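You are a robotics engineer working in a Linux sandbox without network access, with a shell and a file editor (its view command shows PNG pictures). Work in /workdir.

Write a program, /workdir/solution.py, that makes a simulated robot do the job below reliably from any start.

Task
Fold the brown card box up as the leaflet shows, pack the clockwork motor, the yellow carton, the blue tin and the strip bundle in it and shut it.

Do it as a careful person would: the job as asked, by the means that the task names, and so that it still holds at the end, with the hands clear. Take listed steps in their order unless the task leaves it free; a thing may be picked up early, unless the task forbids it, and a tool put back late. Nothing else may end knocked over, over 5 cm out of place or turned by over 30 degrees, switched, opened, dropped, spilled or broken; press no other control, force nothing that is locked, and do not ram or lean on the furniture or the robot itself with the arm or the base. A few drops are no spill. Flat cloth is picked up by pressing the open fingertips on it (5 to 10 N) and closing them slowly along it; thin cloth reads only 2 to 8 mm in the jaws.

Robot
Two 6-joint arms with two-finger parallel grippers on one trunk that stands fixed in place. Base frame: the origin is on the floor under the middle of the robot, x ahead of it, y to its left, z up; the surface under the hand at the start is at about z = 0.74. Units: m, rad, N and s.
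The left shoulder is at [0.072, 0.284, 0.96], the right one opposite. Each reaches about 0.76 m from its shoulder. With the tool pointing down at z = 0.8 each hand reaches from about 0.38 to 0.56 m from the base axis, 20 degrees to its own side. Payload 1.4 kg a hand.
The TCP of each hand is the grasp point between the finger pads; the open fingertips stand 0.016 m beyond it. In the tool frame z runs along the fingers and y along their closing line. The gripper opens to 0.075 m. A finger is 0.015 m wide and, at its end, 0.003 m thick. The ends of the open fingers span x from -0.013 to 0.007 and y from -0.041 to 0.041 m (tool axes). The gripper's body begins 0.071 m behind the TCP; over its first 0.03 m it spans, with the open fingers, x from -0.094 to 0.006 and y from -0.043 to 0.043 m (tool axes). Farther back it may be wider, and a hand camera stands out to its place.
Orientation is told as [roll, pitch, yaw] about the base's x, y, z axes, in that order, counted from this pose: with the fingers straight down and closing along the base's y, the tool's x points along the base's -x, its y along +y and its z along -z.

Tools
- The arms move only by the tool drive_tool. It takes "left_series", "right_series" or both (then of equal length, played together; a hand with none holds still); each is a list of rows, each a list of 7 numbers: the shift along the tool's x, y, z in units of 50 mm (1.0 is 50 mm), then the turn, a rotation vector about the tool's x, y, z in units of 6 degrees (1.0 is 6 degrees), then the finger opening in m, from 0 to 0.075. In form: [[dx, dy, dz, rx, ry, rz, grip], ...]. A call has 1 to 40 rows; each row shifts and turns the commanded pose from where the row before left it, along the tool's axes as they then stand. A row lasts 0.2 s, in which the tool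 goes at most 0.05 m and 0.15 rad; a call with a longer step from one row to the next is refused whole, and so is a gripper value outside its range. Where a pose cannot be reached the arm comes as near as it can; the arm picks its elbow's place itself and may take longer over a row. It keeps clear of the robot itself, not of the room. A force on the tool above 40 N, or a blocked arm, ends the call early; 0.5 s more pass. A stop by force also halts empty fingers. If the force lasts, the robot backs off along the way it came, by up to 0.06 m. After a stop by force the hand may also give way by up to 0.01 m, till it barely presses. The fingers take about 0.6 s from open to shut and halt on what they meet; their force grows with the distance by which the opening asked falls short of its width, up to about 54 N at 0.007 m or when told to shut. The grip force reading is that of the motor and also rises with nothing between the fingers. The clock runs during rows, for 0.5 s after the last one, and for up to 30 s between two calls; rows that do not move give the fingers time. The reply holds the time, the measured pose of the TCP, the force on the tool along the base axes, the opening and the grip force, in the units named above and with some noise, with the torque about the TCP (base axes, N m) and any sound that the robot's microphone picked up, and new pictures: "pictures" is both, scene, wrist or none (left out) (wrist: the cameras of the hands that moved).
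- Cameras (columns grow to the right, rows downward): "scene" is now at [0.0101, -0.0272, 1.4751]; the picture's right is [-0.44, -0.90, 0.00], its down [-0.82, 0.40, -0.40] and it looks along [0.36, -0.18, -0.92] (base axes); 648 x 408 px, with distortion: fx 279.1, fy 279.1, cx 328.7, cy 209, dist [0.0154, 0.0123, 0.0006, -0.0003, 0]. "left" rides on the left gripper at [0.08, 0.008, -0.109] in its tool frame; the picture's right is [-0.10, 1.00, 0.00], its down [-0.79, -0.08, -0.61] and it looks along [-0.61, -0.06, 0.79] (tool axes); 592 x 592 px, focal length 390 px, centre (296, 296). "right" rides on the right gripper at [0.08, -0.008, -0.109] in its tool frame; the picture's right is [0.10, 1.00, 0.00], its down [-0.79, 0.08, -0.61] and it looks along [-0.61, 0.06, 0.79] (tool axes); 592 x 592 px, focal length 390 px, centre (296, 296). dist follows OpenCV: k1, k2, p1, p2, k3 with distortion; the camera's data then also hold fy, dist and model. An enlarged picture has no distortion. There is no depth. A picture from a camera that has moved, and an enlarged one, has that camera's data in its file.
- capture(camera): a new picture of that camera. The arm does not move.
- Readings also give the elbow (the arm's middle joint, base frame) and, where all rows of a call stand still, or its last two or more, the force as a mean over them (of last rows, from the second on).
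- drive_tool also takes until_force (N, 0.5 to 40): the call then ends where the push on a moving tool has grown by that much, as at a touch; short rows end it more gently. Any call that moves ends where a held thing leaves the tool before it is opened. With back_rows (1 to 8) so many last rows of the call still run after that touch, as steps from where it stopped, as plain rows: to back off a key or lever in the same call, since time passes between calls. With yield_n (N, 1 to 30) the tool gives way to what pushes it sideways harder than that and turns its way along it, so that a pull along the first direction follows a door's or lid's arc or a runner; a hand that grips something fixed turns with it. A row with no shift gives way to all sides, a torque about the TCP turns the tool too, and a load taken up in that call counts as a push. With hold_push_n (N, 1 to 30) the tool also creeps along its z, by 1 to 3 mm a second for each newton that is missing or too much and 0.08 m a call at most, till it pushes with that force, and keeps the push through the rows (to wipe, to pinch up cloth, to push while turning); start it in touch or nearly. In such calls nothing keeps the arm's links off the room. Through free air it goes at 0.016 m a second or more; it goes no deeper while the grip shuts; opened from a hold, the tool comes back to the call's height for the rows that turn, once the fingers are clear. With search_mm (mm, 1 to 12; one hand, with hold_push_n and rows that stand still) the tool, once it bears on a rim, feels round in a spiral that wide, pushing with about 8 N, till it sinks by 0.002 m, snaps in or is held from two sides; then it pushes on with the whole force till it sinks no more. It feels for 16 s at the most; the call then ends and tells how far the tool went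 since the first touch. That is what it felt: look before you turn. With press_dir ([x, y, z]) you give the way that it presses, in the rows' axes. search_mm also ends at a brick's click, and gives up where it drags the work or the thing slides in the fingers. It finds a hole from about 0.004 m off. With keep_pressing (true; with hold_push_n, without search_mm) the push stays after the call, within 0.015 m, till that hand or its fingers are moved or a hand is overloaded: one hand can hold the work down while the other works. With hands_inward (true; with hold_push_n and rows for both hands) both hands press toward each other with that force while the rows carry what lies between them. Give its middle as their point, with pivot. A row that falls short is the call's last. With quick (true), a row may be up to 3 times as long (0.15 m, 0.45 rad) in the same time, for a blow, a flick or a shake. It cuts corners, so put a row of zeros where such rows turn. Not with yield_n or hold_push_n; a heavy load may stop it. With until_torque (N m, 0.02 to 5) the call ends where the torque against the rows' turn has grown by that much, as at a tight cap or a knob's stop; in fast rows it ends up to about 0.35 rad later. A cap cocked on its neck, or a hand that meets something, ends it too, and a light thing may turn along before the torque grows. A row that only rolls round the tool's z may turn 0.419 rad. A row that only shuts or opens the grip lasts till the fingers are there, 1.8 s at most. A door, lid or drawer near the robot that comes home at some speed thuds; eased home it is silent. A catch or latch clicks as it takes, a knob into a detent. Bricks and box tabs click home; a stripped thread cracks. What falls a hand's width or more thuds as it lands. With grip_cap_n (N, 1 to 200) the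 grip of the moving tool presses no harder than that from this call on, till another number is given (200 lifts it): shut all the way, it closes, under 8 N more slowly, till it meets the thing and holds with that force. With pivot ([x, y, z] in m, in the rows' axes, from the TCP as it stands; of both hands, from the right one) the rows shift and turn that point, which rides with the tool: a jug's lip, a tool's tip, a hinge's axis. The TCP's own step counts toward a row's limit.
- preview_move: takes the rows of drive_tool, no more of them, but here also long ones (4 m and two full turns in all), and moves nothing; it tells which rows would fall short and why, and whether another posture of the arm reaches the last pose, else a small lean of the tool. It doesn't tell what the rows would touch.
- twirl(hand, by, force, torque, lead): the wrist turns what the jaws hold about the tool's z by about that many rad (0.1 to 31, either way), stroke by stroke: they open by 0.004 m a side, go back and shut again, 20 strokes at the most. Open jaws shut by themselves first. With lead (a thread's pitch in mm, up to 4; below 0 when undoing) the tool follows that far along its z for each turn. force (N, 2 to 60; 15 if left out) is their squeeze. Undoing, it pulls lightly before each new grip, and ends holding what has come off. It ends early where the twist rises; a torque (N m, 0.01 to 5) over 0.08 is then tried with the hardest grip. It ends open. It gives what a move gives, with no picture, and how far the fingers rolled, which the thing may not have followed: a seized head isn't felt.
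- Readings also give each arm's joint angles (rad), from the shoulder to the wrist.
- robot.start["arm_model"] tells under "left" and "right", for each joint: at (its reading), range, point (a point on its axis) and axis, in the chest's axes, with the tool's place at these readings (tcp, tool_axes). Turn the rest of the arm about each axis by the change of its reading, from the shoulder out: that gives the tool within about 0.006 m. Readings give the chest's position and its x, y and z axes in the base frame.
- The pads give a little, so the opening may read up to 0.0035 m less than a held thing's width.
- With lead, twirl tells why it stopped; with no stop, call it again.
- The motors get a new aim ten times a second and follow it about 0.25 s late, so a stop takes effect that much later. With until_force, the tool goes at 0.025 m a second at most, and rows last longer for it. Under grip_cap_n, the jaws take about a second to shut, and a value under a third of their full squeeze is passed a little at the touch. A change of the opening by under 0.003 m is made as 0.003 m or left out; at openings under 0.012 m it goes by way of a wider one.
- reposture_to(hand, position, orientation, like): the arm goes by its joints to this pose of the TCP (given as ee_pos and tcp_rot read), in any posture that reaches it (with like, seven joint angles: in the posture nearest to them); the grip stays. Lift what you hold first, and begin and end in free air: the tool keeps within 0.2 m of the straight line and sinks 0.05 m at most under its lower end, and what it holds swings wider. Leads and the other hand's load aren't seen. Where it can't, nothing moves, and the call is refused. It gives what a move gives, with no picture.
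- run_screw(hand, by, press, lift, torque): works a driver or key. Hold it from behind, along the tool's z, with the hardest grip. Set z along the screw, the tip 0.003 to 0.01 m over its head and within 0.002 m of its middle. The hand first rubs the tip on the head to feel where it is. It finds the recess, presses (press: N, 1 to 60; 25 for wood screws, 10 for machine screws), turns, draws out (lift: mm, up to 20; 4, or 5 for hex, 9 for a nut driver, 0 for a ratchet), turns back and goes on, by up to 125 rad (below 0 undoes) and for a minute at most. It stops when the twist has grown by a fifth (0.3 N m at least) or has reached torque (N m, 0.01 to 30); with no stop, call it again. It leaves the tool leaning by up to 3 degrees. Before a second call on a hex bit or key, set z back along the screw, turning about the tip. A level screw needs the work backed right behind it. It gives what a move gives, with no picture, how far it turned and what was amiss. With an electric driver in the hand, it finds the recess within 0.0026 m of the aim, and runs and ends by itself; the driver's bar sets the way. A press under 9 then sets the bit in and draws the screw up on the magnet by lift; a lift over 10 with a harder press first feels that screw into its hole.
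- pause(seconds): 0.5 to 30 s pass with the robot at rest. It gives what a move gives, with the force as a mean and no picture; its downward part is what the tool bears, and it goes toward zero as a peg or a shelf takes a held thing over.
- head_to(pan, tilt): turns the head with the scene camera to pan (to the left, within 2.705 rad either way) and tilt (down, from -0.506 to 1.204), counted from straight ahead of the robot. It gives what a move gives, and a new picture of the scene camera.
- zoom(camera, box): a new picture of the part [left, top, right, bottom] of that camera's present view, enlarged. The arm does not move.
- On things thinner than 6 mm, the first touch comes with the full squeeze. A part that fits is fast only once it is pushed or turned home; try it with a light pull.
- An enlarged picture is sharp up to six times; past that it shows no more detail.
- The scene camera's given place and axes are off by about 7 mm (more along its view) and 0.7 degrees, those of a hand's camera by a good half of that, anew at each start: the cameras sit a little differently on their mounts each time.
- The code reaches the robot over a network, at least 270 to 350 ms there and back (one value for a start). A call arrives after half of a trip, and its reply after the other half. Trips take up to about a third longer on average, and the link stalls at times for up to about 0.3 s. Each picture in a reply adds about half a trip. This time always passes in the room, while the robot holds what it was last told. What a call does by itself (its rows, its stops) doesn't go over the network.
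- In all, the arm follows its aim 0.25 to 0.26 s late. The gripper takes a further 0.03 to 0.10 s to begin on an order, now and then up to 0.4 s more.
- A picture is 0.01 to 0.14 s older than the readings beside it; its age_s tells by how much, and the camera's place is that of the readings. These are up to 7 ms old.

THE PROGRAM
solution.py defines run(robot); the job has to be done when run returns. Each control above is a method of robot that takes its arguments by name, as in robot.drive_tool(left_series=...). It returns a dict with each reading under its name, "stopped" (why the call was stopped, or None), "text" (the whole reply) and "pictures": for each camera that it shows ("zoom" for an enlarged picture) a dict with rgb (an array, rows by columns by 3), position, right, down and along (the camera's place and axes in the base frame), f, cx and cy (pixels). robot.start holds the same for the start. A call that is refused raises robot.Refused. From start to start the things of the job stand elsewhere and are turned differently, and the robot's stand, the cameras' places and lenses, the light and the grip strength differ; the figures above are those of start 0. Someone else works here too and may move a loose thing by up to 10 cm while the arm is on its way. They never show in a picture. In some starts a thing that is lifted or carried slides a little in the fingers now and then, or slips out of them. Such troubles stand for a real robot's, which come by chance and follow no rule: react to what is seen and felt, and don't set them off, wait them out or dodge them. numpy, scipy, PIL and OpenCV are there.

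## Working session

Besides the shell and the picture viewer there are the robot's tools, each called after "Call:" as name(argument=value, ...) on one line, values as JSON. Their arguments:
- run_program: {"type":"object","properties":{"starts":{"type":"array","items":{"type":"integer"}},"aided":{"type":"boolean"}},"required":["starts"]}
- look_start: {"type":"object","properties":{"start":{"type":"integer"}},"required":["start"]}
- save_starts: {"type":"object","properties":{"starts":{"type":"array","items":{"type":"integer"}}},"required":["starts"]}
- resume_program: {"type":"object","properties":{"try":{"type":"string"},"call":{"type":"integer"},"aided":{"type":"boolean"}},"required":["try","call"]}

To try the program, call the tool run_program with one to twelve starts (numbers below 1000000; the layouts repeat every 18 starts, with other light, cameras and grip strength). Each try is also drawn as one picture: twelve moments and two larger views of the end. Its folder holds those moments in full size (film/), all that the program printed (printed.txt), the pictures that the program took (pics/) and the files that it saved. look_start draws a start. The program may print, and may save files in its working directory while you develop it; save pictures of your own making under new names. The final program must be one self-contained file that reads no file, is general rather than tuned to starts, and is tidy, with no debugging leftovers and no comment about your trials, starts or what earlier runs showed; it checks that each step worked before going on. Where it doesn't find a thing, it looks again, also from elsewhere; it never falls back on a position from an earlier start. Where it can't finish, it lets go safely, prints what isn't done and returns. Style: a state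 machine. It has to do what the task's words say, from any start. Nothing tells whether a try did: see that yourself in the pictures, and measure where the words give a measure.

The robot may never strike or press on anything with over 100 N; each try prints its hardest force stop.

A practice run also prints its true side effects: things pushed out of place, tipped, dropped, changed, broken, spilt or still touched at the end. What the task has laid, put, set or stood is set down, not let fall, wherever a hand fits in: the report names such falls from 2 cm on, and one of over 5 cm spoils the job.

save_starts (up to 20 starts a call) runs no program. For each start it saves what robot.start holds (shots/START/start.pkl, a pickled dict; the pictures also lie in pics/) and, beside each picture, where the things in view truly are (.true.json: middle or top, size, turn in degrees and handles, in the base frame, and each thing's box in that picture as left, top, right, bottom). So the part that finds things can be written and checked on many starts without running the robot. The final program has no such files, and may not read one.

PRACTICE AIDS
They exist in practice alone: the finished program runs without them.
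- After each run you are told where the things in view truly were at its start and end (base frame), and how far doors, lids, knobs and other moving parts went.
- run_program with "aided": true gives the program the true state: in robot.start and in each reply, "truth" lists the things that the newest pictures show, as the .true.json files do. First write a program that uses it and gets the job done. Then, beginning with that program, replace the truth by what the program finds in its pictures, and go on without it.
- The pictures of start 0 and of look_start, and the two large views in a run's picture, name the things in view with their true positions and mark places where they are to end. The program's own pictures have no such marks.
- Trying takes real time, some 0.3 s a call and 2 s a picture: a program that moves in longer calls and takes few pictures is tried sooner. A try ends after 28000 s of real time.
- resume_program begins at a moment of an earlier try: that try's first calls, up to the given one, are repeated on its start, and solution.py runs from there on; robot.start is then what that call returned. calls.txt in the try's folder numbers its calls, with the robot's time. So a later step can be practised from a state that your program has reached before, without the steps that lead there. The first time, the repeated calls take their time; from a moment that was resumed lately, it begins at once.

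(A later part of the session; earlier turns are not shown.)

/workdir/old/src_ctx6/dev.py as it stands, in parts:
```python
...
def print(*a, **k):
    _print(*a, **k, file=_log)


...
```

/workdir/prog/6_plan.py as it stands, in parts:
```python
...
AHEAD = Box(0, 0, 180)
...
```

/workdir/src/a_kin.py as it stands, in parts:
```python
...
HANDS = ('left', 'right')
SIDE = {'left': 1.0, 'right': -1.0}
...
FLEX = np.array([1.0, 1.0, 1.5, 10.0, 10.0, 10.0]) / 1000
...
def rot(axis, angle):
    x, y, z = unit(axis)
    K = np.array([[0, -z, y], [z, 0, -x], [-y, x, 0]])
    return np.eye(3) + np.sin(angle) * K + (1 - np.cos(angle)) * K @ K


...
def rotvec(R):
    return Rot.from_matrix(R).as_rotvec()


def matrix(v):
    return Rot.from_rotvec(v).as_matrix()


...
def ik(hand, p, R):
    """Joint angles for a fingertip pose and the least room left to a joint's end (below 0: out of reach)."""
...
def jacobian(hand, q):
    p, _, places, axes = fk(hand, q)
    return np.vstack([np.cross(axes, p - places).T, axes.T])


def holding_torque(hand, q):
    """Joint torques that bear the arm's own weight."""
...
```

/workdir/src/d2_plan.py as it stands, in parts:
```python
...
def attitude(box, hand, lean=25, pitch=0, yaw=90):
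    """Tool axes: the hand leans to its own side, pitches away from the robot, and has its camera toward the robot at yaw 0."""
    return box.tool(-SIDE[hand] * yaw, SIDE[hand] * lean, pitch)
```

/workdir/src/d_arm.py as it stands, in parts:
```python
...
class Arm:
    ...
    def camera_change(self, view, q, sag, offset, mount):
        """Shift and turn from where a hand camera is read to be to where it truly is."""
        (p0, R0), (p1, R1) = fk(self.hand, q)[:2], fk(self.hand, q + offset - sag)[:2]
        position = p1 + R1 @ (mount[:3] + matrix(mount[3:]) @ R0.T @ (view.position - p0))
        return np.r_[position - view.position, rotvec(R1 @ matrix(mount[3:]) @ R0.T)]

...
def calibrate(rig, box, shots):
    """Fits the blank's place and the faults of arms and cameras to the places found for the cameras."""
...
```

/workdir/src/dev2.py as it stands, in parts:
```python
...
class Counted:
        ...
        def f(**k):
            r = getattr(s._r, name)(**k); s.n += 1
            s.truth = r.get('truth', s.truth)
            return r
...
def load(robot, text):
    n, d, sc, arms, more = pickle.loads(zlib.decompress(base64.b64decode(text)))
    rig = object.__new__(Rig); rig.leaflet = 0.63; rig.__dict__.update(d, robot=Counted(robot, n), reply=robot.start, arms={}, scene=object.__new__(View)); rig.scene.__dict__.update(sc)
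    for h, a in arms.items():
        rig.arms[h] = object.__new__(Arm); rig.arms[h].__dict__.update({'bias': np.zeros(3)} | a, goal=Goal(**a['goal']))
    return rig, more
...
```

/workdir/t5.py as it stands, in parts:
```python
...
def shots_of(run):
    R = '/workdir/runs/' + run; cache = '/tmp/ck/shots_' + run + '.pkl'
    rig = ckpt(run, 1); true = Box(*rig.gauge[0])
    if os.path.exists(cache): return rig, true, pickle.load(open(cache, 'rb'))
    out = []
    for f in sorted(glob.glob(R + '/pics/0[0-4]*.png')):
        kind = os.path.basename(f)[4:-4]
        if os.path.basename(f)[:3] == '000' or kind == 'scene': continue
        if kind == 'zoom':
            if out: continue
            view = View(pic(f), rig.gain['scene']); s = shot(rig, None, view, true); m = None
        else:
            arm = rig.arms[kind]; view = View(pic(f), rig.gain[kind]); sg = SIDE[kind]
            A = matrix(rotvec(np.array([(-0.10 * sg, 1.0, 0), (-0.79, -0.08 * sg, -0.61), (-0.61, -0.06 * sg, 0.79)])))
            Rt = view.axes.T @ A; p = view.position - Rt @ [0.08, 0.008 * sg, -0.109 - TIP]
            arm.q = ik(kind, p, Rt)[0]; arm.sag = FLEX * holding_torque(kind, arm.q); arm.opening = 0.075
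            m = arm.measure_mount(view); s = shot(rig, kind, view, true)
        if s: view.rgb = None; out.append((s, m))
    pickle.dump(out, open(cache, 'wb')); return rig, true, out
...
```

```bash
cd /workdir && mkdir -p cache && cp /tmp/ck/*.pkl cache/ && sed -i "s#'/tmp/ck/shots_'#'/workdir/cache/shots_'#" t5.py
cat > t6.py <<'EOF'
from t5 import *
from multiprocessing import Pool
def one(run):
    rig, true, out = shots_of(run); res = []
    for hand in HANDS:
        arm = rig.arms[hand]; S = [s for s, m in out if s[0] == hand]; M = [m for s, m in out if s[0] == hand and m is not None]
        if not M: continue
        mt = np.median(M, 0); fits = []
        for base, tool, joints in ((1e-5, 1e-5, [.06] * 6), (.03, 1e-5, [.06] * 6), (1e-5, .03, [.06] * 6), (.03, 1e-5, [.004] * 3 + [.06] * 3)):
            def misfit(x):
                parts = [x[:6] / joints, x[6:9] / 0.006, x[9:12] / 0.0015, x[12:15] / base, x[15:18] / tool]
                for _, view, q, sag, found, weight in S:
                    ch = arm.camera_change(view, q, sag, x[:6], np.r_[mt + x[9:12] + x[15:18], x[6:9]])
                    parts.append(weight @ np.r_[ch[:3] + x[12:15] - found[:3], rotvec(matrix(ch[3:]) @ matrix(found[3:]).T)])
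                return np.concatenate(parts)
            fits.append(least_squares(misfit, np.zeros(18), x_scale=0.005, max_nfev=12))
        res.append((run, hand, [f.cost for f in fits], [f.x for f in fits], np.array(M)))
    return res
if __name__ == '__main__':
    R = sum(Pool(2).map(one, sys.argv[1:]), []); pickle.dump(R, open('cache/cal.pkl', 'wb'))
    np.set_printoptions(precision=1)
    for run, hand, c, xs, M in R[::2]: print(run[9:], hand[0], np.round(c).astype(int), np.degrees(xs[1][:6]), (xs[1][12:15] * 1000).round())
    print(np.mean([r[2] for r in R], 0))
    for k in (1, 3):
        A = np.array([np.r_[np.degrees(r[3][k][:6]), r[3][k][12:15] * 1000 * [1, SIDE[r[1]], 1]] for r in R]); print(A.mean(0), A.std(0)); print(np.corrcoef(A.T))
EOF
OMP_NUM_THREADS=1 python3 t6.py $(ls runs | grep '07[37]_') | sed 's/  */ /g'
```

```text
18 l [26 8 24 10] [-0.8 -0.1 -0.2 -1.2 -0.6 2.6] [-8. 3. 3.]
20 l [19 5 17 7] [ 0.6 -0.4 -0.2 1.9 3. 1.1] [ 7. -3. 2.]
21 l [ 9 6 9 10] [-0.5 -1. 0.4 0. -2. 0.1] [4. 3. 1.]
22 l [14 13 13 15] [-0.1 -1. -0.5 -0.7 0.1 -1.9] [-3. -0. -1.]
24 l [9 7 8 9] [ 0.4 -0.5 -0. -1.8 1.2 -2.7] [-3. -1. 2.]
25 l [14 5 14 7] [-0.7 -0.4 -0.7 -0.6 0.8 -3. ] [-8. -6. 3.]
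26 l [34 18 27 18] [-0. -0. 0.1 1.9 1.1 1.1] [ 9. -2. 4.]
27 l [31 13 31 13] [ 0. 0. -0.7 3.8 -0.1 -1.6] [14. 3. 0.]
28 l [183 160 180 164] [-0.7 -0. -2.7 4.8 0.1 -0.7] [10. -7. -7.]
31 l [33 7 24 11] [ 1.1 -0.5 -0.1 -3.4 2.8 2. ] [-11. 1. 5.]
33 l [10 10 10 12] [-0.2 -0.5 -1. 0.7 -0.2 -2.7] [-0. -0. 1.]
34 l [24 10 16 11] [ 0.1 -0.3 -0.4 -2.2 -0.1 -0.3] [-8. 1. 2.]
19 l [7 2 6 7] [ 0.5 -1.1 -0.6 0.3 -0.2 0.1] [ 2. 4. -2.]
29 l [17 9 16 9] [-0.1 0.1 0. -2.1 -0.1 -0.9] [-5. 1. 9.]
30 l [9 5 8 8] [ 0.4 -0.7 -0.9 1. 0.8 1.2] [ 3. 4. -1.]
32 l [15 10 15 11] [ 0.2 -0.8 -0.2 0.1 2. -1.3] [-2. -6. 1.]
35 l [15 5 14 6] [ 0.5 -0.4 -0.1 -1.4 0.4 2.6] [-1. 5. 3.]
36 l [25 7 22 9] [-0.7 0.1 -0.5 -1.1 -0.5 2.4] [-8. 3. 3.]
39 l [7 6 7 8] [-0.5 -0.9 0. 0.1 -1.9 0.4] [3. 4. 1.]
41 l [27 8 24 9] [-0.4 -0.1 -0.4 -1.9 -0. -5.1] [-10. -4. 5.]
44 l [24 6 20 7] [ 0.1 -0.3 -0.2 2.4 1.1 1.4] [10. -0. 0.]
45 l [84 65 82 69] [-1. 0.5 -1.5 4.4 -0.4 -1.9] [11. -6. -3.]
49 l [36 7 27 11] [ 1. -0.6 -0.3 -3.1 2.6 2.1] [-11. 1. 4.]
52 l [18 8 12 9] [ 0.2 -0.6 -0.4 -2. -0. -0.6] [-7. 2. 1.]
[33.7 14.2 28. 17.5]
[-0.2 -0.7 -0.2 0.1 0.2 -0.3 0.4 -0.4 0.8] [0.5 0.4 0.6 2. 1.1 2.1 8.5 3.7 2.6]
[[ 1. -0.1 0.2 -0.1 0.6 0.1 0.1 0.4 0.2]
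 [-0.1 1. -0.5 0.1 0.2 0. -0.1 -0.1 0.4]
 [ 0.2 -0.5 1. -0.1 -0. 0.1 0.2 0.2 0.3]
 [-0.1 0.1 -0.1 1. -0. -0.1 0.9 -0.2 -0.6]
 [ 0.6 0.2 -0. -0. 1. -0. -0. -0.4 0.2]
 [ 0.1 0. 0.1 -0.1 -0. 1. -0.1 0.6 0.2]
 [ 0.1 -0.1 0.2 0.9 -0. -0.1 1. 0. -0.5]
 [ 0.4 -0.1 0.2 -0.2 -0.4 0.6 0. 1. 0.2]
 [ 0.2 0.4 0.3 -0.6 0.2 0.2 -0.5 0.2 1. ]]
[-0.1 -0.2 0. -0.6 0.2 -0.3 -0.3 -0.1 4.4] [0.2 0.1 0.1 2. 1.1 2.1 8.6 3.5 2.1]
[[ 1. 0.3 -0. 0. 0.6 0. 0.1 -0. 0.1]
 [ 0.3 1. -0.5 -0. 0.2 0.1 0. -0. 0.3]
 [-0. -0.5 1. 0.4 -0.1 -0.1 0.3 0.1 -0.4]
 [ 0. -0. 0.4 1. -0. -0.1 1. -0.1 -0.8]
 [ 0.6 0.2 -0.1 -0. 1. -0.1 -0.1 -0.7 0.1]
 [ 0. 0.1 -0.1 -0.1 -0.1 1. -0.1 0.6 0. ]
 [ 0.1 0. 0.3 1. -0.1 -0.1 1. -0.1 -0.8]
 [-0. -0. 0.1 -0.1 -0.7 0.6 -0.1 1. 0.1]
 [ 0.1 0.3 -0.4 -0.8 0.1 0. -0.8 0.1 1. ]]
```

```bash
cd /workdir && cat > t7.py <<'EOF'
from t5 import *
runs = [r for r in sorted(os.listdir('runs')) if r[:3] in ('073', '077')]
L = []
for run in runs:
    rig, true, out = shots_of(run)
    for hand in HANDS:
        arm = rig.arms[hand]; S = [s for s, m in out if s[0] == hand]; M = np.array([m for s, m in out if s[0] == hand and m is not None])
        mt = np.median(M, 0); bad = len(M) == 2 and np.ptp(M, axis=0).max() > 0.003
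        def misfit(x):   # offsets 6, mount rot 3, mount shift 3, base 3, flex 4, truth error 3
            parts = []
            for _, view, q, sag, found, weight in S:
                ch = arm.camera_change(view, q, sag * (1 + np.r_[0, x[15:19], x[18]]), x[:6], np.r_[mt + x[9:12], x[6:9]])
                spin = rot(Z, x[21]); pos = true.origin + spin.T @ (view.position + ch[:3] + x[12:15] - true.origin - [x[19], x[20], 0])
                parts.append(weight @ np.r_[pos - view.position - found[:3], rotvec(spin.T @ matrix(ch[3:]) @ matrix(found[3:]).T)])
            return np.concatenate(parts)
        sp = np.r_[[.01] * 3, [.04] * 3, [.006] * 3, [.0015] * 3, [.02] * 3, [1e-4] * 4, 3e-4, 3e-4, .005]
        x0 = least_squares(lambda x: np.r_[misfit(x), x / sp], np.zeros(22), x_scale=sp, max_nfev=5).x
        r0 = misfit(x0); J = np.array([(misfit(x0 + 1e-5 * e) - r0) / 1e-5 for e in np.eye(22)]).T
        if (r0 ** 2).sum() / 2 < 40 and not bad: L.append((run, hand, r0 - J @ x0, J))
        else: print('skip', run, hand, bad, np.sqrt((r0.reshape(-1, 6) ** 2).mean(1)).round(1))
pickle.dump(L, open('cache/lin.pkl', 'wb'))
EOF
OMP_NUM_THREADS=1 python3 t7.py; cat > t8.py <<'EOF'
from ck import *
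L = pickle.load(open('cache/lin.pkl', 'rb'))
def total(g, slack=1e-5, show=False):
    res, xs = [], []
    for run, hand, r, J in L:
        q = ik(hand, np.array([g[0], SIDE[hand] * g[1], g[2]]), attitude(AHEAD, hand, 0, g[3] * 100, 0))[0]; Jn = jacobian(hand, q)[:3]
        A = np.c_[J[:, :6] - J[:, 12:15] @ Jn, J[:, 6:15], J[:, 19:]]; b = r + J[:, 15:19] @ g[4:8] + J[:, 12:15] @ [g[8], 0, g[9]]
        sp = np.r_[[.008] * 3, [.04] * 3, [.006] * 3, [.001] * 3, [slack] * 3, 3e-4, 3e-4, .005]
        A = np.vstack([A, np.diag(1 / sp)]); b = np.r_[b, np.zeros(len(sp))]; x = np.linalg.lstsq(A, -b, rcond=None)[0]; res.append(A @ x + b); xs.append(x)
    if show: xs = np.array(xs); print('cost', np.mean([(r ** 2).sum() / 2 for r in res]).round(1), 'off', np.degrees(xs[:, :9]).mean(0).round(2), np.degrees(xs[:, :9]).std(0).round(2), 'mm', (xs[:, 9:15].mean(0) * 1000).round(1), (xs[:, 9:15].std(0) * 1000).round(1))
    return np.concatenate(res)
g0 = np.array([.4, .25, .85, 0, 0, 0, 0, 0, 0, 0.004]); sp = np.array([.1, .1, .1, .2, .5, .5, .5, .5, .01, .01])
f = least_squares(lambda g: np.r_[total(g), (g - g0) / sp], g0, x_scale=sp); print(f.x, np.sqrt(np.diag(np.linalg.inv(f.jac.T @ f.jac))))
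for s in (1e-5, .002, .02): total(f.x, s, True)
for hand in HANDS[:1]:
    g = f.x; q = ik(hand, np.array([g[0], SIDE[hand] * g[1], g[2]]), attitude(AHEAD, hand, 0, g[3] * 100, 0))[0]; print(q, jacobian(hand, q)[:3] @ (FLEX * holding_torque(hand, q)))
EOF
OMP_NUM_THREADS=1 python3 t8.py
```

```text
skip 073_start28 left False [1.6 1.7 1.7 2.1 1.9 5.8]
skip 077_start29 right True [0.8 0.5 1.2 0.4 0.7 0.7]
skip 077_start45 left False [1.2 0.9 1.5 0.9 1.3 3.5]
[ 0.553  0.232  0.725  0.013 -0.256  0.604 -0.365 -1.189  0.005  0.006] [0.099 0.016 0.037 0.014 0.08  0.195 0.116 0.169 0.    0.   ]
cost 13.1 off [ 0.12 -0.35 -0.02 -0.59  0.22 -0.25  0.03 -0.03  0.03] [0.34 0.19 0.23 1.78 1.12 1.96 0.22 0.29 0.11] mm [ 0.  -0.3 -0.2  0.   0.   0. ] [0.5 1.  0.7 0.  0.  0. ]
cost 11.8 off [ 0.01 -0.31 -0.06 -0.6   0.23 -0.34  0.03 -0.02  0.02] [0.29 0.21 0.18 1.77 1.12 1.97 0.2  0.28 0.09] mm [-0.  -0.3 -0.1 -0.3  0.1 -0.1] [0.5 0.9 0.4 0.9 1.2 0.9]
cost 11.1 off [-0.08 -0.28 -0.09 -0.6   0.23 -0.39  0.03 -0.02  0.02] [0.29 0.25 0.17 1.76 1.12 1.97 0.2  0.28 0.09] mm [-0.1 -0.3 -0.1 -0.8  0.1 -0.2] [0.5 0.9 0.3 1.6 2.  1.3]
[0.127 1.528 0.24  1.35  1.574 0.127] [ 0.005 -0.001  0.008]
```

```bash
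cd /workdir && cat >> t8.py <<'EOF'
for free in ([8, 9], [4, 5, 6, 7, 8, 9], [7, 8, 9]):
    g = np.array([.45, .24, .75, 0, 0, 0, 0, 0, 0, 0.])
    def tt(v): g[free] = v; return total(g)
    f = least_squares(tt, np.zeros(len(free)), x_scale=sp[free]); print(free, f.x.round(4).tolist()); total(g, show=True)
EOF
OMP_NUM_THREADS=1 python3 t8.py | tail -6; cat prog/4_fit.py
```

```text
[8, 9] [0.0043, 0.0057]
cost 14.6 off [ 0.08 -0.56  0.05 -0.32  0.19 -0.25  0.03 -0.06  0.04] [0.38 0.21 0.22 1.85 1.12 1.97 0.23 0.28 0.13] mm [ 0.2 -0.2 -0.1  0.   0.  -0. ] [0.5 1.1 0.8 0.  0.  0. ]
[4, 5, 6, 7, 8, 9] [-0.2761, 0.9078, -0.3984, -1.2996, 0.0059, 0.0058]
cost 13.6 off [ 0.08 -0.36 -0.11 -0.62  0.22 -0.25  0.02 -0.02  0.04] [0.38 0.22 0.21 1.86 1.11 1.97 0.22 0.28 0.13] mm [ 0.  -0.2 -0.3  0.   0.  -0. ] [0.5 1.1 0.8 0.  0.  0. ]
[7, 8, 9] [-1.261, 0.0043, 0.0055]
cost 14.0 off [ 0.1  -0.55  0.04 -0.35  0.22 -0.22  0.02 -0.04  0.05] [0.38 0.21 0.23 1.85 1.12 1.97 0.22 0.28 0.13] mm [ 0.1 -0.2 -0.2  0.   0.  -0. ] [0.5 1.1 0.8 0.  0.  0. ]
# ---------------------------------------------------------------- measuring the box

SLABS = {name: np.array([(x, y, z) for x, y in panel[3] if y > -199 for z in (0, CARD)]) for name, panel in PANELS.items()}
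FLUTES = {name: (np.c_[points, np.full(len(points), CARD / 2)][abs(normals[:, 0]) > 0.5], normals[abs(normals[:, 0]) > 0.5] @ np.eye(2, 3))
          for name, (points, normals) in EDGES.items()}


def shape_of(angles):
    """The panels' corners, and points and normals of the cut edges that show their flutes, in the box's axes (m)."""
    box = Box(0, 0, 0, angles)
    corners, points, normals = [], [], []
    for name in PANELS:
        R, shift = box.frame(name)
        corners.append(SLABS[name] @ R.T / 1000 + shift)
        points.append(FLUTES[name][0] @ R.T / 1000 + shift)
        normals.append(FLUTES[name][1] @ R.T)
    return np.vstack(corners), np.cumsum([len(c) for c in corners])[:-1], np.vstack(points), np.vstack(normals)


class Sight:
    """What one picture says about the box: where card is, where it is not, and where cut edges are."""

    def __init__(self, view, hidden, leaflet):
        self.view = view
        self.scale = view.focal[0] / np.linalg.norm(view.position - [0.4, 0, TABLE]) / 1000
        rgb = cv2.GaussianBlur(view.rgb, (0, 0), 0.7)
        closed = cv2.morphologyEx(rgb, cv2.MORPH_CLOSE, np.ones((int(2.5 * self.scale) * 2 + 3,) * 2, np.uint8))
        near_card = is_card(closed)
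        dark = (1 - rgb.sum(-1) / (closed.sum(-1) + 1)) * near_card
        table = is_table(rgb)
        self.fill = np.where(is_card(rgb) | (dark > 0.3) & ~table, 1.0, np.where(table, -1.0, np.where(hidden, 0.0, -0.4))).astype(np.float32)
        paper = silhouette(view, leaflet.on('base', [(z / 4, y, z) for y in (-195, 195) for z in (4, 330)]), 0, table.shape) > 0
        self.fill[paper] = np.minimum(self.fill[paper], 0)
        slots = ndimage.binary_dilation(near_card & (warmth(rgb) < -0.02) & (rgb.sum(-1) > 0.5 * closed.sum(-1)), iterations=2)
        self.cut = cv2.GaussianBlur((np.clip(dark - 0.1, 0, 0.4) * ~paper * ~slots).astype(np.float32), (0, 0), 1.6 * self.scale)

    def covered(self, shape, pose):
        pixels = self.view.project(shape[0] @ turn(Z, pose[2]).T + [*pose[:2], 0])
        mask = np.zeros(self.fill.shape, np.uint8)
        for corners in np.split(np.clip(np.round((pixels - 0.5) * 16), -1e5, 1e5).astype(np.int32), shape[1]):
            cv2.fillConvexPoly(mask, cv2.convexHull(corners), 1, shift=4)
        return mask

    def score(self, shape, pose):
        """How well a box of this shape at this pose explains the picture, in square mm."""
        R = turn(Z, pose[2])
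        points = shape[2] @ R.T + [*pose[:2], 0]
        towards = self.view.position - points
        facing = np.clip(3 * (towards * (shape[3] @ R.T)).sum(1) / np.linalg.norm(towards, axis=1), 0, 1)
        at = (self.view.project(points) - 0.5).astype(np.float32)[None]
        edges = cv2.remap(self.cut, at[..., 0], at[..., 1], cv2.INTER_LINEAR)[0] @ facing
        return float(np.vdot(self.fill, self.covered(shape, pose).astype(np.float32))) / self.scale ** 2 + 80 * edges

    def misfit(self, box):
        """The share of the box's outline that lies on table, or that has card just outside it."""
        mask = self.covered(shape_of(box.angles), box.pose)
        near, far = (np.ones((int(k * self.scale) * 2 + 1,) * 2, np.uint8) for k in (4, 10))
        inner, outer = cv2.erode(mask, near) > cv2.erode(mask, far), cv2.dilate(mask, far) > cv2.dilate(mask, near)
        return ((self.fill[inner] == -1).sum() + (self.fill[outer] == 1).sum()) / (np.abs(self.fill[inner]) == 1).sum().clip(1)

    def search(self, box, reach=0.12, spin=32):
        """The best pose on a wide grid round the one given."""
        shape, steps = shape_of(box.angles), np.arange(-reach, reach + 0.001, 0.015)
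        poses = [box.pose + (dx, dy, da) for dx in steps for dy in steps for da in range(-spin, spin + 1, 8)]
        return Box(*max(poses, key=lambda pose: self.score(shape, pose)), box.angles)

    def fit(self, box, groups):
        """Settles the box's pose and some of its angles. A group gives the ranges of creases that are tried together."""
        names = [name for group in groups for name in group]
        low, high = np.array([(-9, 9), (-9, 9), (-999, 999)] + [span for group in groups for span in group.values()]).T
        first = np.r_[box.pose, [box.angles[name] for name in names]]
        units = np.r_[0.001, 0.001, 0.3, np.ones(len(names))]
        known = {}

        def as_box(values):
            return Box(*values[:3], box.angles | dict(zip(names, values[3:])))

        def merit(values):
            key = tuple(values[3:])
            if key not in known:
                known[key] = shape_of(as_box(values).angles)
            return self.score(known[key], values[:3]) - 0.25 * np.abs((values - first) / units).sum()

        def climb(values, axes, steps):
            best = merit(values)
            for step in steps:
                while True:
                    start = values
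                    for way in np.diag(units * step)[axes]:
                        for other in np.clip([values + way, values - way], low, high):
                            if (score := merit(other)) > best:
                                best, values = score, other
                    if values is start:
                        break
                    while (score := merit(other := np.clip(2 * values - start, low, high))) > best:
                        best, start, values = score, values, other
            return values

        def scan(values, group):
            axes = [3 + names.index(name) for name in group]
            step = 2 * len(axes)
            spans = [np.arange(low[k] + (values[k] - low[k]) % step, high[k] + 0.1, step) for k in axes]
            grid = np.stack(np.meshgrid(*spans), -1).reshape(-1, len(axes))
            tries = np.tile(values, (len(grid) + 1, 1))
            tries[1:, axes] = grid
            return max(tries, key=merit)

        values = climb(first, slice(None), (4,))
        for steps in ((4, 2), (2, 1, 0.5)):
            for group in groups:
                values = scan(values, group)
            values = climb(values, slice(None), steps)
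        return as_box(values)
```

```bash
cd /workdir && ls && wc -l prog/* && cat prog/1_kin.py prog/2_box.py
```

```text
__pycache__
cache
ck.py
dry.py
dry.sh
e2.py
ed.py
fails.sh
last.sh
lib.py
mk.sh
mk2.sh
mont.py
old
pics
prog
prog_068
runs
shots
solution.py
src
st.sh
start0
sumlog.py
t1.py
t2.py
t3.py
t4.py
t5.py
t6.py
t7.py
t8.py
   157 prog/1_kin.py
    97 prog/2_box.py
   264 prog/3_see.py
   115 prog/4_fit.py
   277 prog/5_arm.py
   273 prog/6_plan.py
   820 prog/7_steps.py
   103 prog/8_run.py
   152 prog/dev.py
  2258 total
import re
from collections import Counter, namedtuple
from contextlib import contextmanager
from functools import partial

import cv2
import numpy as np
from scipy import ndimage
from scipy.optimize import least_squares
from scipy.spatial import cKDTree
from scipy.spatial.transform import Rotation as Rot

# ---------------------------------------------------------------- arm model

HANDS = ('left', 'right')
SIDE = {'left': 1.0, 'right': -1.0}
TABLE = 0.74
UPPER, FORE, FORE_BEND, WRIST, HAND, OFFSET, TIP = 0.264, 0.2522, 0.2402, 0.0739, 0.1665, 0.044, 0.016
Q_LOW = np.array([-2.583, -1.535, 0.035, -1.535, 0.035, -2.059])
Q_HIGH = np.array([3.019, 2.059, 3.054, 1.535, 3.106, 2.059])
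STIFFNESS = np.array([75.0, 75.0, 75.0, 10.5, 10.5, 10.5])
FLEX = np.array([1.0, 1.0, 1.5, 10.0, 10.0, 10.0]) / 1000
DOWN = np.diag([-1.0, 1.0, -1.0])
X, Y, Z = np.eye(3)


def unit(v):
    v = np.asarray(v, float)
    return v / np.linalg.norm(v)


def rot(axis, angle):
    x, y, z = unit(axis)
    K = np.array([[0, -z, y], [z, 0, -x], [-y, x, 0]])
    return np.eye(3) + np.sin(angle) * K + (1 - np.cos(angle)) * K @ K


def turn(axis, degrees):
    return rot(axis, np.radians(degrees))


def rotvec(R):
    return Rot.from_matrix(R).as_rotvec()


def matrix(v):
    return Rot.from_rotvec(v).as_matrix()


def fk(hand, q):
    """Fingertip position, tool axes, and the joints' places and axes."""
    s = SIDE[hand]
    out = np.array([np.cos(q[0]), -s * np.sin(q[0]), 0.0])
    across = np.array([-out[1], out[0], 0.0])

    def link(angle):
        return out * np.sin(angle) + Z * np.cos(angle)

    shoulder = np.array([0.06, 0.3 * s, 0.96]) + 0.02 * out
    elbow = shoulder + UPPER * link(q[1])
    wrist = elbow + FORE * link(q[1] + q[2] - FORE_BEND)
    pitch = q[1] + q[2] + q[3]
    knuckle = wrist + WRIST * link(pitch)
    R = np.column_stack([link(pitch + np.pi / 2), across, link(pitch)])
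    axes = [-s * Z, across, across, across, -s * R[:, 0]]
    R = R @ rot(X, -s * (q[4] - np.pi / 2)) @ rot(Z, -s * q[5])
    places = np.array([shoulder - 0.02 * out, shoulder, elbow, wrist, knuckle, knuckle])
    return knuckle + (HAND + TIP) * R[:, 2] + OFFSET * R[:, 0], R, places, np.array(axes + [-s * R[:, 2]])


def ik(hand, p, R):
    """Joint angles for a fingertip pose and the least room left to a joint's end (below 0: out of reach)."""
    s = SIDE[hand]
    z = R[:, 2]
    knuckle = p - (HAND + TIP) * z - OFFSET * R[:, 0] - np.array([0.06, 0.3 * s, 0.96])
    azimuth = np.arctan2(knuckle[1], knuckle[0])
    out = np.array([np.cos(azimuth), np.sin(azimuth), 0.0])
    across = np.array([-out[1], out[0], 0.0])
    pitch = np.arctan2(z @ out, z[2]) % (2 * np.pi)
    lean = np.arcsin(np.clip(-z @ across, -1, 1))
    frame = np.column_stack([out * np.cos(pitch) - Z * np.sin(pitch), across, out * np.sin(pitch) + Z * np.cos(pitch)])
    rest = (frame @ rot(X, lean)).T @ R
    a = knuckle @ out - 0.02 - WRIST * np.sin(pitch)
    b = knuckle[2] - WRIST * np.cos(pitch)
    c = (a * a + b * b - UPPER ** 2 - FORE ** 2) / (2 * UPPER * FORE)
    bend = np.arccos(np.clip(c, -1, 1))
    lift = np.arctan2(a, b) - np.arctan2(FORE * np.sin(bend), UPPER + FORE * np.cos(bend))
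    q = np.array([-s * azimuth, lift, bend + FORE_BEND, pitch - lift - bend - FORE_BEND, np.pi / 2 - s * lean,
                  -s * np.arctan2(rest[1, 0], rest[0, 0])])
    return q, min((q - Q_LOW).min(), (Q_HIGH - q).min(), bend - 0.15 if c < 1 else 0.85 - c)


def jacobian(hand, q):
    p, _, places, axes = fk(hand, q)
    return np.vstack([np.cross(axes, p - places).T, axes.T])


def holding_torque(hand, q):
    """Joint torques that bear the arm's own weight."""
    p, R, places, axes = fk(hand, q)
    masses = [(1, 1.5, (places[1] + places[2]) / 2), (2, 1.0, (places[2] + places[3]) / 2),
              (3, 0.85, places[4]), (5, 0.8, p + R @ [-0.03, 0, -0.126])]
    torque = np.zeros(6)
    for last, mass, middle in masses:
        torque[:last + 1] += 9.81 * mass * np.cross(axes, middle - places)[:last + 1, 2]
    return torque


# Capsules round the links: link, two ends and radius (mm). Link 3 is the hand, link 4 a finger.
LINKS = [(0, (0, 0, 0), (0, 0, 264), 45), (0, (0, 0, 250), (0, 0, 264), 90), (1, (-61, -8, 36), (6, 5, 242), 37), (2, (0, -9, -17), (-9, 0, 8), 49),
         (2, (-69, 0, 73), (5, 0, 62), 35), (3, (-44, 0, -166), (-44, 0, -126), 28), (3, (-84, -42, -102), (-84, 42, -116), 10),
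         (3, (-5, -38, -106), (-5, 38, -106), 10), (3, (83, 0, -143), (-20, 0, -144), 6), (3, (84, 0, -126), (95, 0, -140), 21),
         (4, (0, 0, -2), (0, 14, -78), 6), (4, (-6, 0, -6), (-66, 10, -84), 6)]


def capsules(hand, q, opening):
    p, R, places, axes = fk(hand, q)
    frames = []
    for a, b in zip(places[1:4], places[2:5]):
        z = unit(b - a)
        frames.append((a, np.column_stack([np.cross(axes[1], z), axes[1], z])))
    frames.append((p, R))
    out = []
    for link, a, b, radius in LINKS:
        for m in (1, -1) if link == 4 else (1,):
            origin, M = frames[min(link, 3)]
            origin = origin + (link == 4) * m * opening / 2 * M[:, 1]
            out.append(np.r_[origin + M @ np.multiply(a, (1, m, 1)) / 1000, origin + M @ np.multiply(b, (1, m, 1)) / 1000, radius / 1000])
    return np.array(out)


def clearance(one, two):
    d1, d2 = (one[:, 3:6] - one[:, :3])[:, None], (two[:, 3:6] - two[:, :3])[None]
    r = one[:, None, :3] - two[None, :, :3]
    a, e = (d1 * d1).sum(-1), (d2 * d2).sum(-1)
    f, c, b = (d2 * r).sum(-1), (d1 * r).sum(-1), (d1 * d2).sum(-1)
    s = np.clip((b * f - c * e) / (a * e - b * b + 1e-14), 0, 1)
    t = np.clip((b * s + f) / e, 0, 1)
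    s = np.clip((b * t - c) / a, 0, 1)
    return (np.linalg.norm(r + d1 * s[..., None] - d2 * t[..., None], axis=-1) - one[:, None, 6] - two[None, :, 6]).min()


def beads(parts, count=5):
    """Capsules as rows of spheres: middles and radii."""
    t = np.linspace(0, 1, count)[:, None, None]
    return (parts[:, :3] * (1 - t) + parts[:, 3:6] * t).reshape(-1, 3), np.tile(parts[:, 6], count)


def body_clearance(parts):
    """The room between an arm and the robot's body: its plate, and the columns that the arms stand on."""
    middles, radii = beads(parts[2:])
    gaps = middles[:, ::2] - (0.17, 0.882)
    plate = np.linalg.norm(np.maximum(gaps, 0), axis=1) + np.minimum(gaps.max(1), 0)
    column = np.linalg.norm([middles[:, 0] - 0.06, np.abs(middles[:, 1]) - 0.3, np.maximum(middles[:, 2] - 0.96, 0)], axis=0) - 0.055
    return (np.minimum(plate, column) - radii).min()


# ---------------------------------------------------------------- box model
# Box axes (mm): origin on the table under the middle of the base, y toward the lid, z up.

CARD = 3.0


def mirrored(points):
    return points + [(-x, y) for x, y in points[::-1]]


def make_panels():
    """Each panel's parent, a point on its crease, the crease's axis and its outline on the flat blank."""
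    panels = {
        'base': (None, (0, 0), (1, 0), mirrored([(91.5, -81.5), (91.5, 81.5)])),
        'front': ('base', (0, -81.5), (-1, 0), mirrored([(93, -136.7), (93, -81.5)])),
        'top': ('front', (0, -136.7), (-1, 0), mirrored([(89.4, -143.3), (89.4, -136.7)])),
        'inner': ('top', (0, -143.3), (-1, 0), mirrored([(33, -197), (35, -200), (66, -200), (68, -197), (87.2, -197), (89.3, -143.3)])),
        'back': ('base', (0, 81.5), (1, 0), mirrored([(92.8, 81.5), (92.8, 136.7)])),
        'lid': ('back', (0, 136.7), (1, 0), mirrored([(88, 136.7), (88, 289.7)])),
        'flap': ('lid', (0, 289.7), (1, 0), mirrored([(83, 289.7), (70.4, 335.8)])),
    }
    side = [(91.5, -78.3), (146.8, -78.3), (146.8, 78.3), (91.5, 78.3)]
    ear = [(94.8, 78.3), (145, 78.3), (145, 118.5), (135.4, 138), (94.8, 138)]
    wing = [(87, 143.3), (97, 145.8), (106, 151.5), (113.7, 160.4), (123, 173.8), (134, 194.2), (134, 263.8), (87, 283.3)]
    for s, name in ((1, 'near'), (-1, 'far')):
        panels[name] = ('base', (s * 91.5, 0), (0, -s), [(s * x, y) for x, y in side[::s]])
        panels[name + ' back ear'] = (name, (0, 78.3), (1, 0), [(s * x, y) for x, y in ear[::s]])
        panels[name + ' front ear'] = (name, (0, -78.3), (-1, 0), [(s * x, -y) for x, y in ear[::-s]])
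        panels[name + ' wing'] = ('lid', (s * 87, 0), (0, -s), [(s * x, y) for x, y in wing[::s]])
    return panels


PANELS = make_panels()


def inside(polygon, points):
    a = np.asarray(polygon, float)
    b = np.roll(a, -1, 0)
    x, y = points[:, :1], points[:, 1:2]
    crossing = ((a[:, 1] > y) != (b[:, 1] > y)) & (x < a[:, 0] + (y - a[:, 1]) * (b - a)[:, 0] / ((b - a)[:, 1] + 1e-9))
    return crossing.sum(1) % 2 == 1


def cut_edges(name, step=5.0):
    """Points along a panel's cut edges on the flat blank, with their outward normals."""
    corners = np.array(PANELS[name][3], float)
    points, normals = [], []
    for a, b in zip(corners, np.roll(corners, -1, 0)):
        length = np.linalg.norm(b - a)
        along = (b - a) / length
        for s in np.arange(2.5, length - 2, step):
            points.append(a + s * along)
            normals.append((along[1], -along[0]))
    points, normals = np.reshape(points, (-1, 2)), np.reshape(normals, (-1, 2))
    joined = np.any([inside(panel[3], points + 0.8 * normals) for panel in PANELS.values()], 0)
    return points[~joined], normals[~joined]


EDGES = {name: cut_edges(name) for name in PANELS}


class Box:
    """Where the box stands and how far each crease is folded (degrees)."""

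    def __init__(self, x, y, yaw, angles=None):
        self.pose = np.array([x, y, yaw], float)
        self.origin = np.array([x, y, TABLE])
        self.R = turn(Z, yaw)
        self.angles = dict.fromkeys(PANELS, 0.0) | (angles or {})

    def folded(self, angles):
        return Box(*self.pose, self.angles | angles)

    def at(self, x, y, z):
        return self.origin + self.R @ [x, y, z] / 1000

    def local(self, p):
        return (p - self.origin) @ self.R * 1000

    def frame(self, name):
        """Rotation and shift that take a panel's points from the flat blank (m) to the room."""
        parent, pivot, axis, _ = PANELS[name]
        if parent is None:
            return self.R, self.origin
        R, shift = self.frame(parent)
        fold, pivot = turn([*axis, 0], self.angles[name]), np.array([*pivot, CARD / 2]) / 1000
        return R @ fold, shift + R @ (pivot - fold @ pivot)

    def on(self, name, points):
        R, shift = self.frame(name)
        return np.asarray(points, float) @ R.T / 1000 + shift

    def tool(self, yaw, about_x=0.0, about_y=0.0):
        """Tool axes: fingers down, camera on the box's +x, turned by yaw, then tilted about the box's axes."""
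        return self.R @ turn(Y, about_y) @ turn(X, about_x) @ turn(Z, yaw + 180) @ DOWN
```

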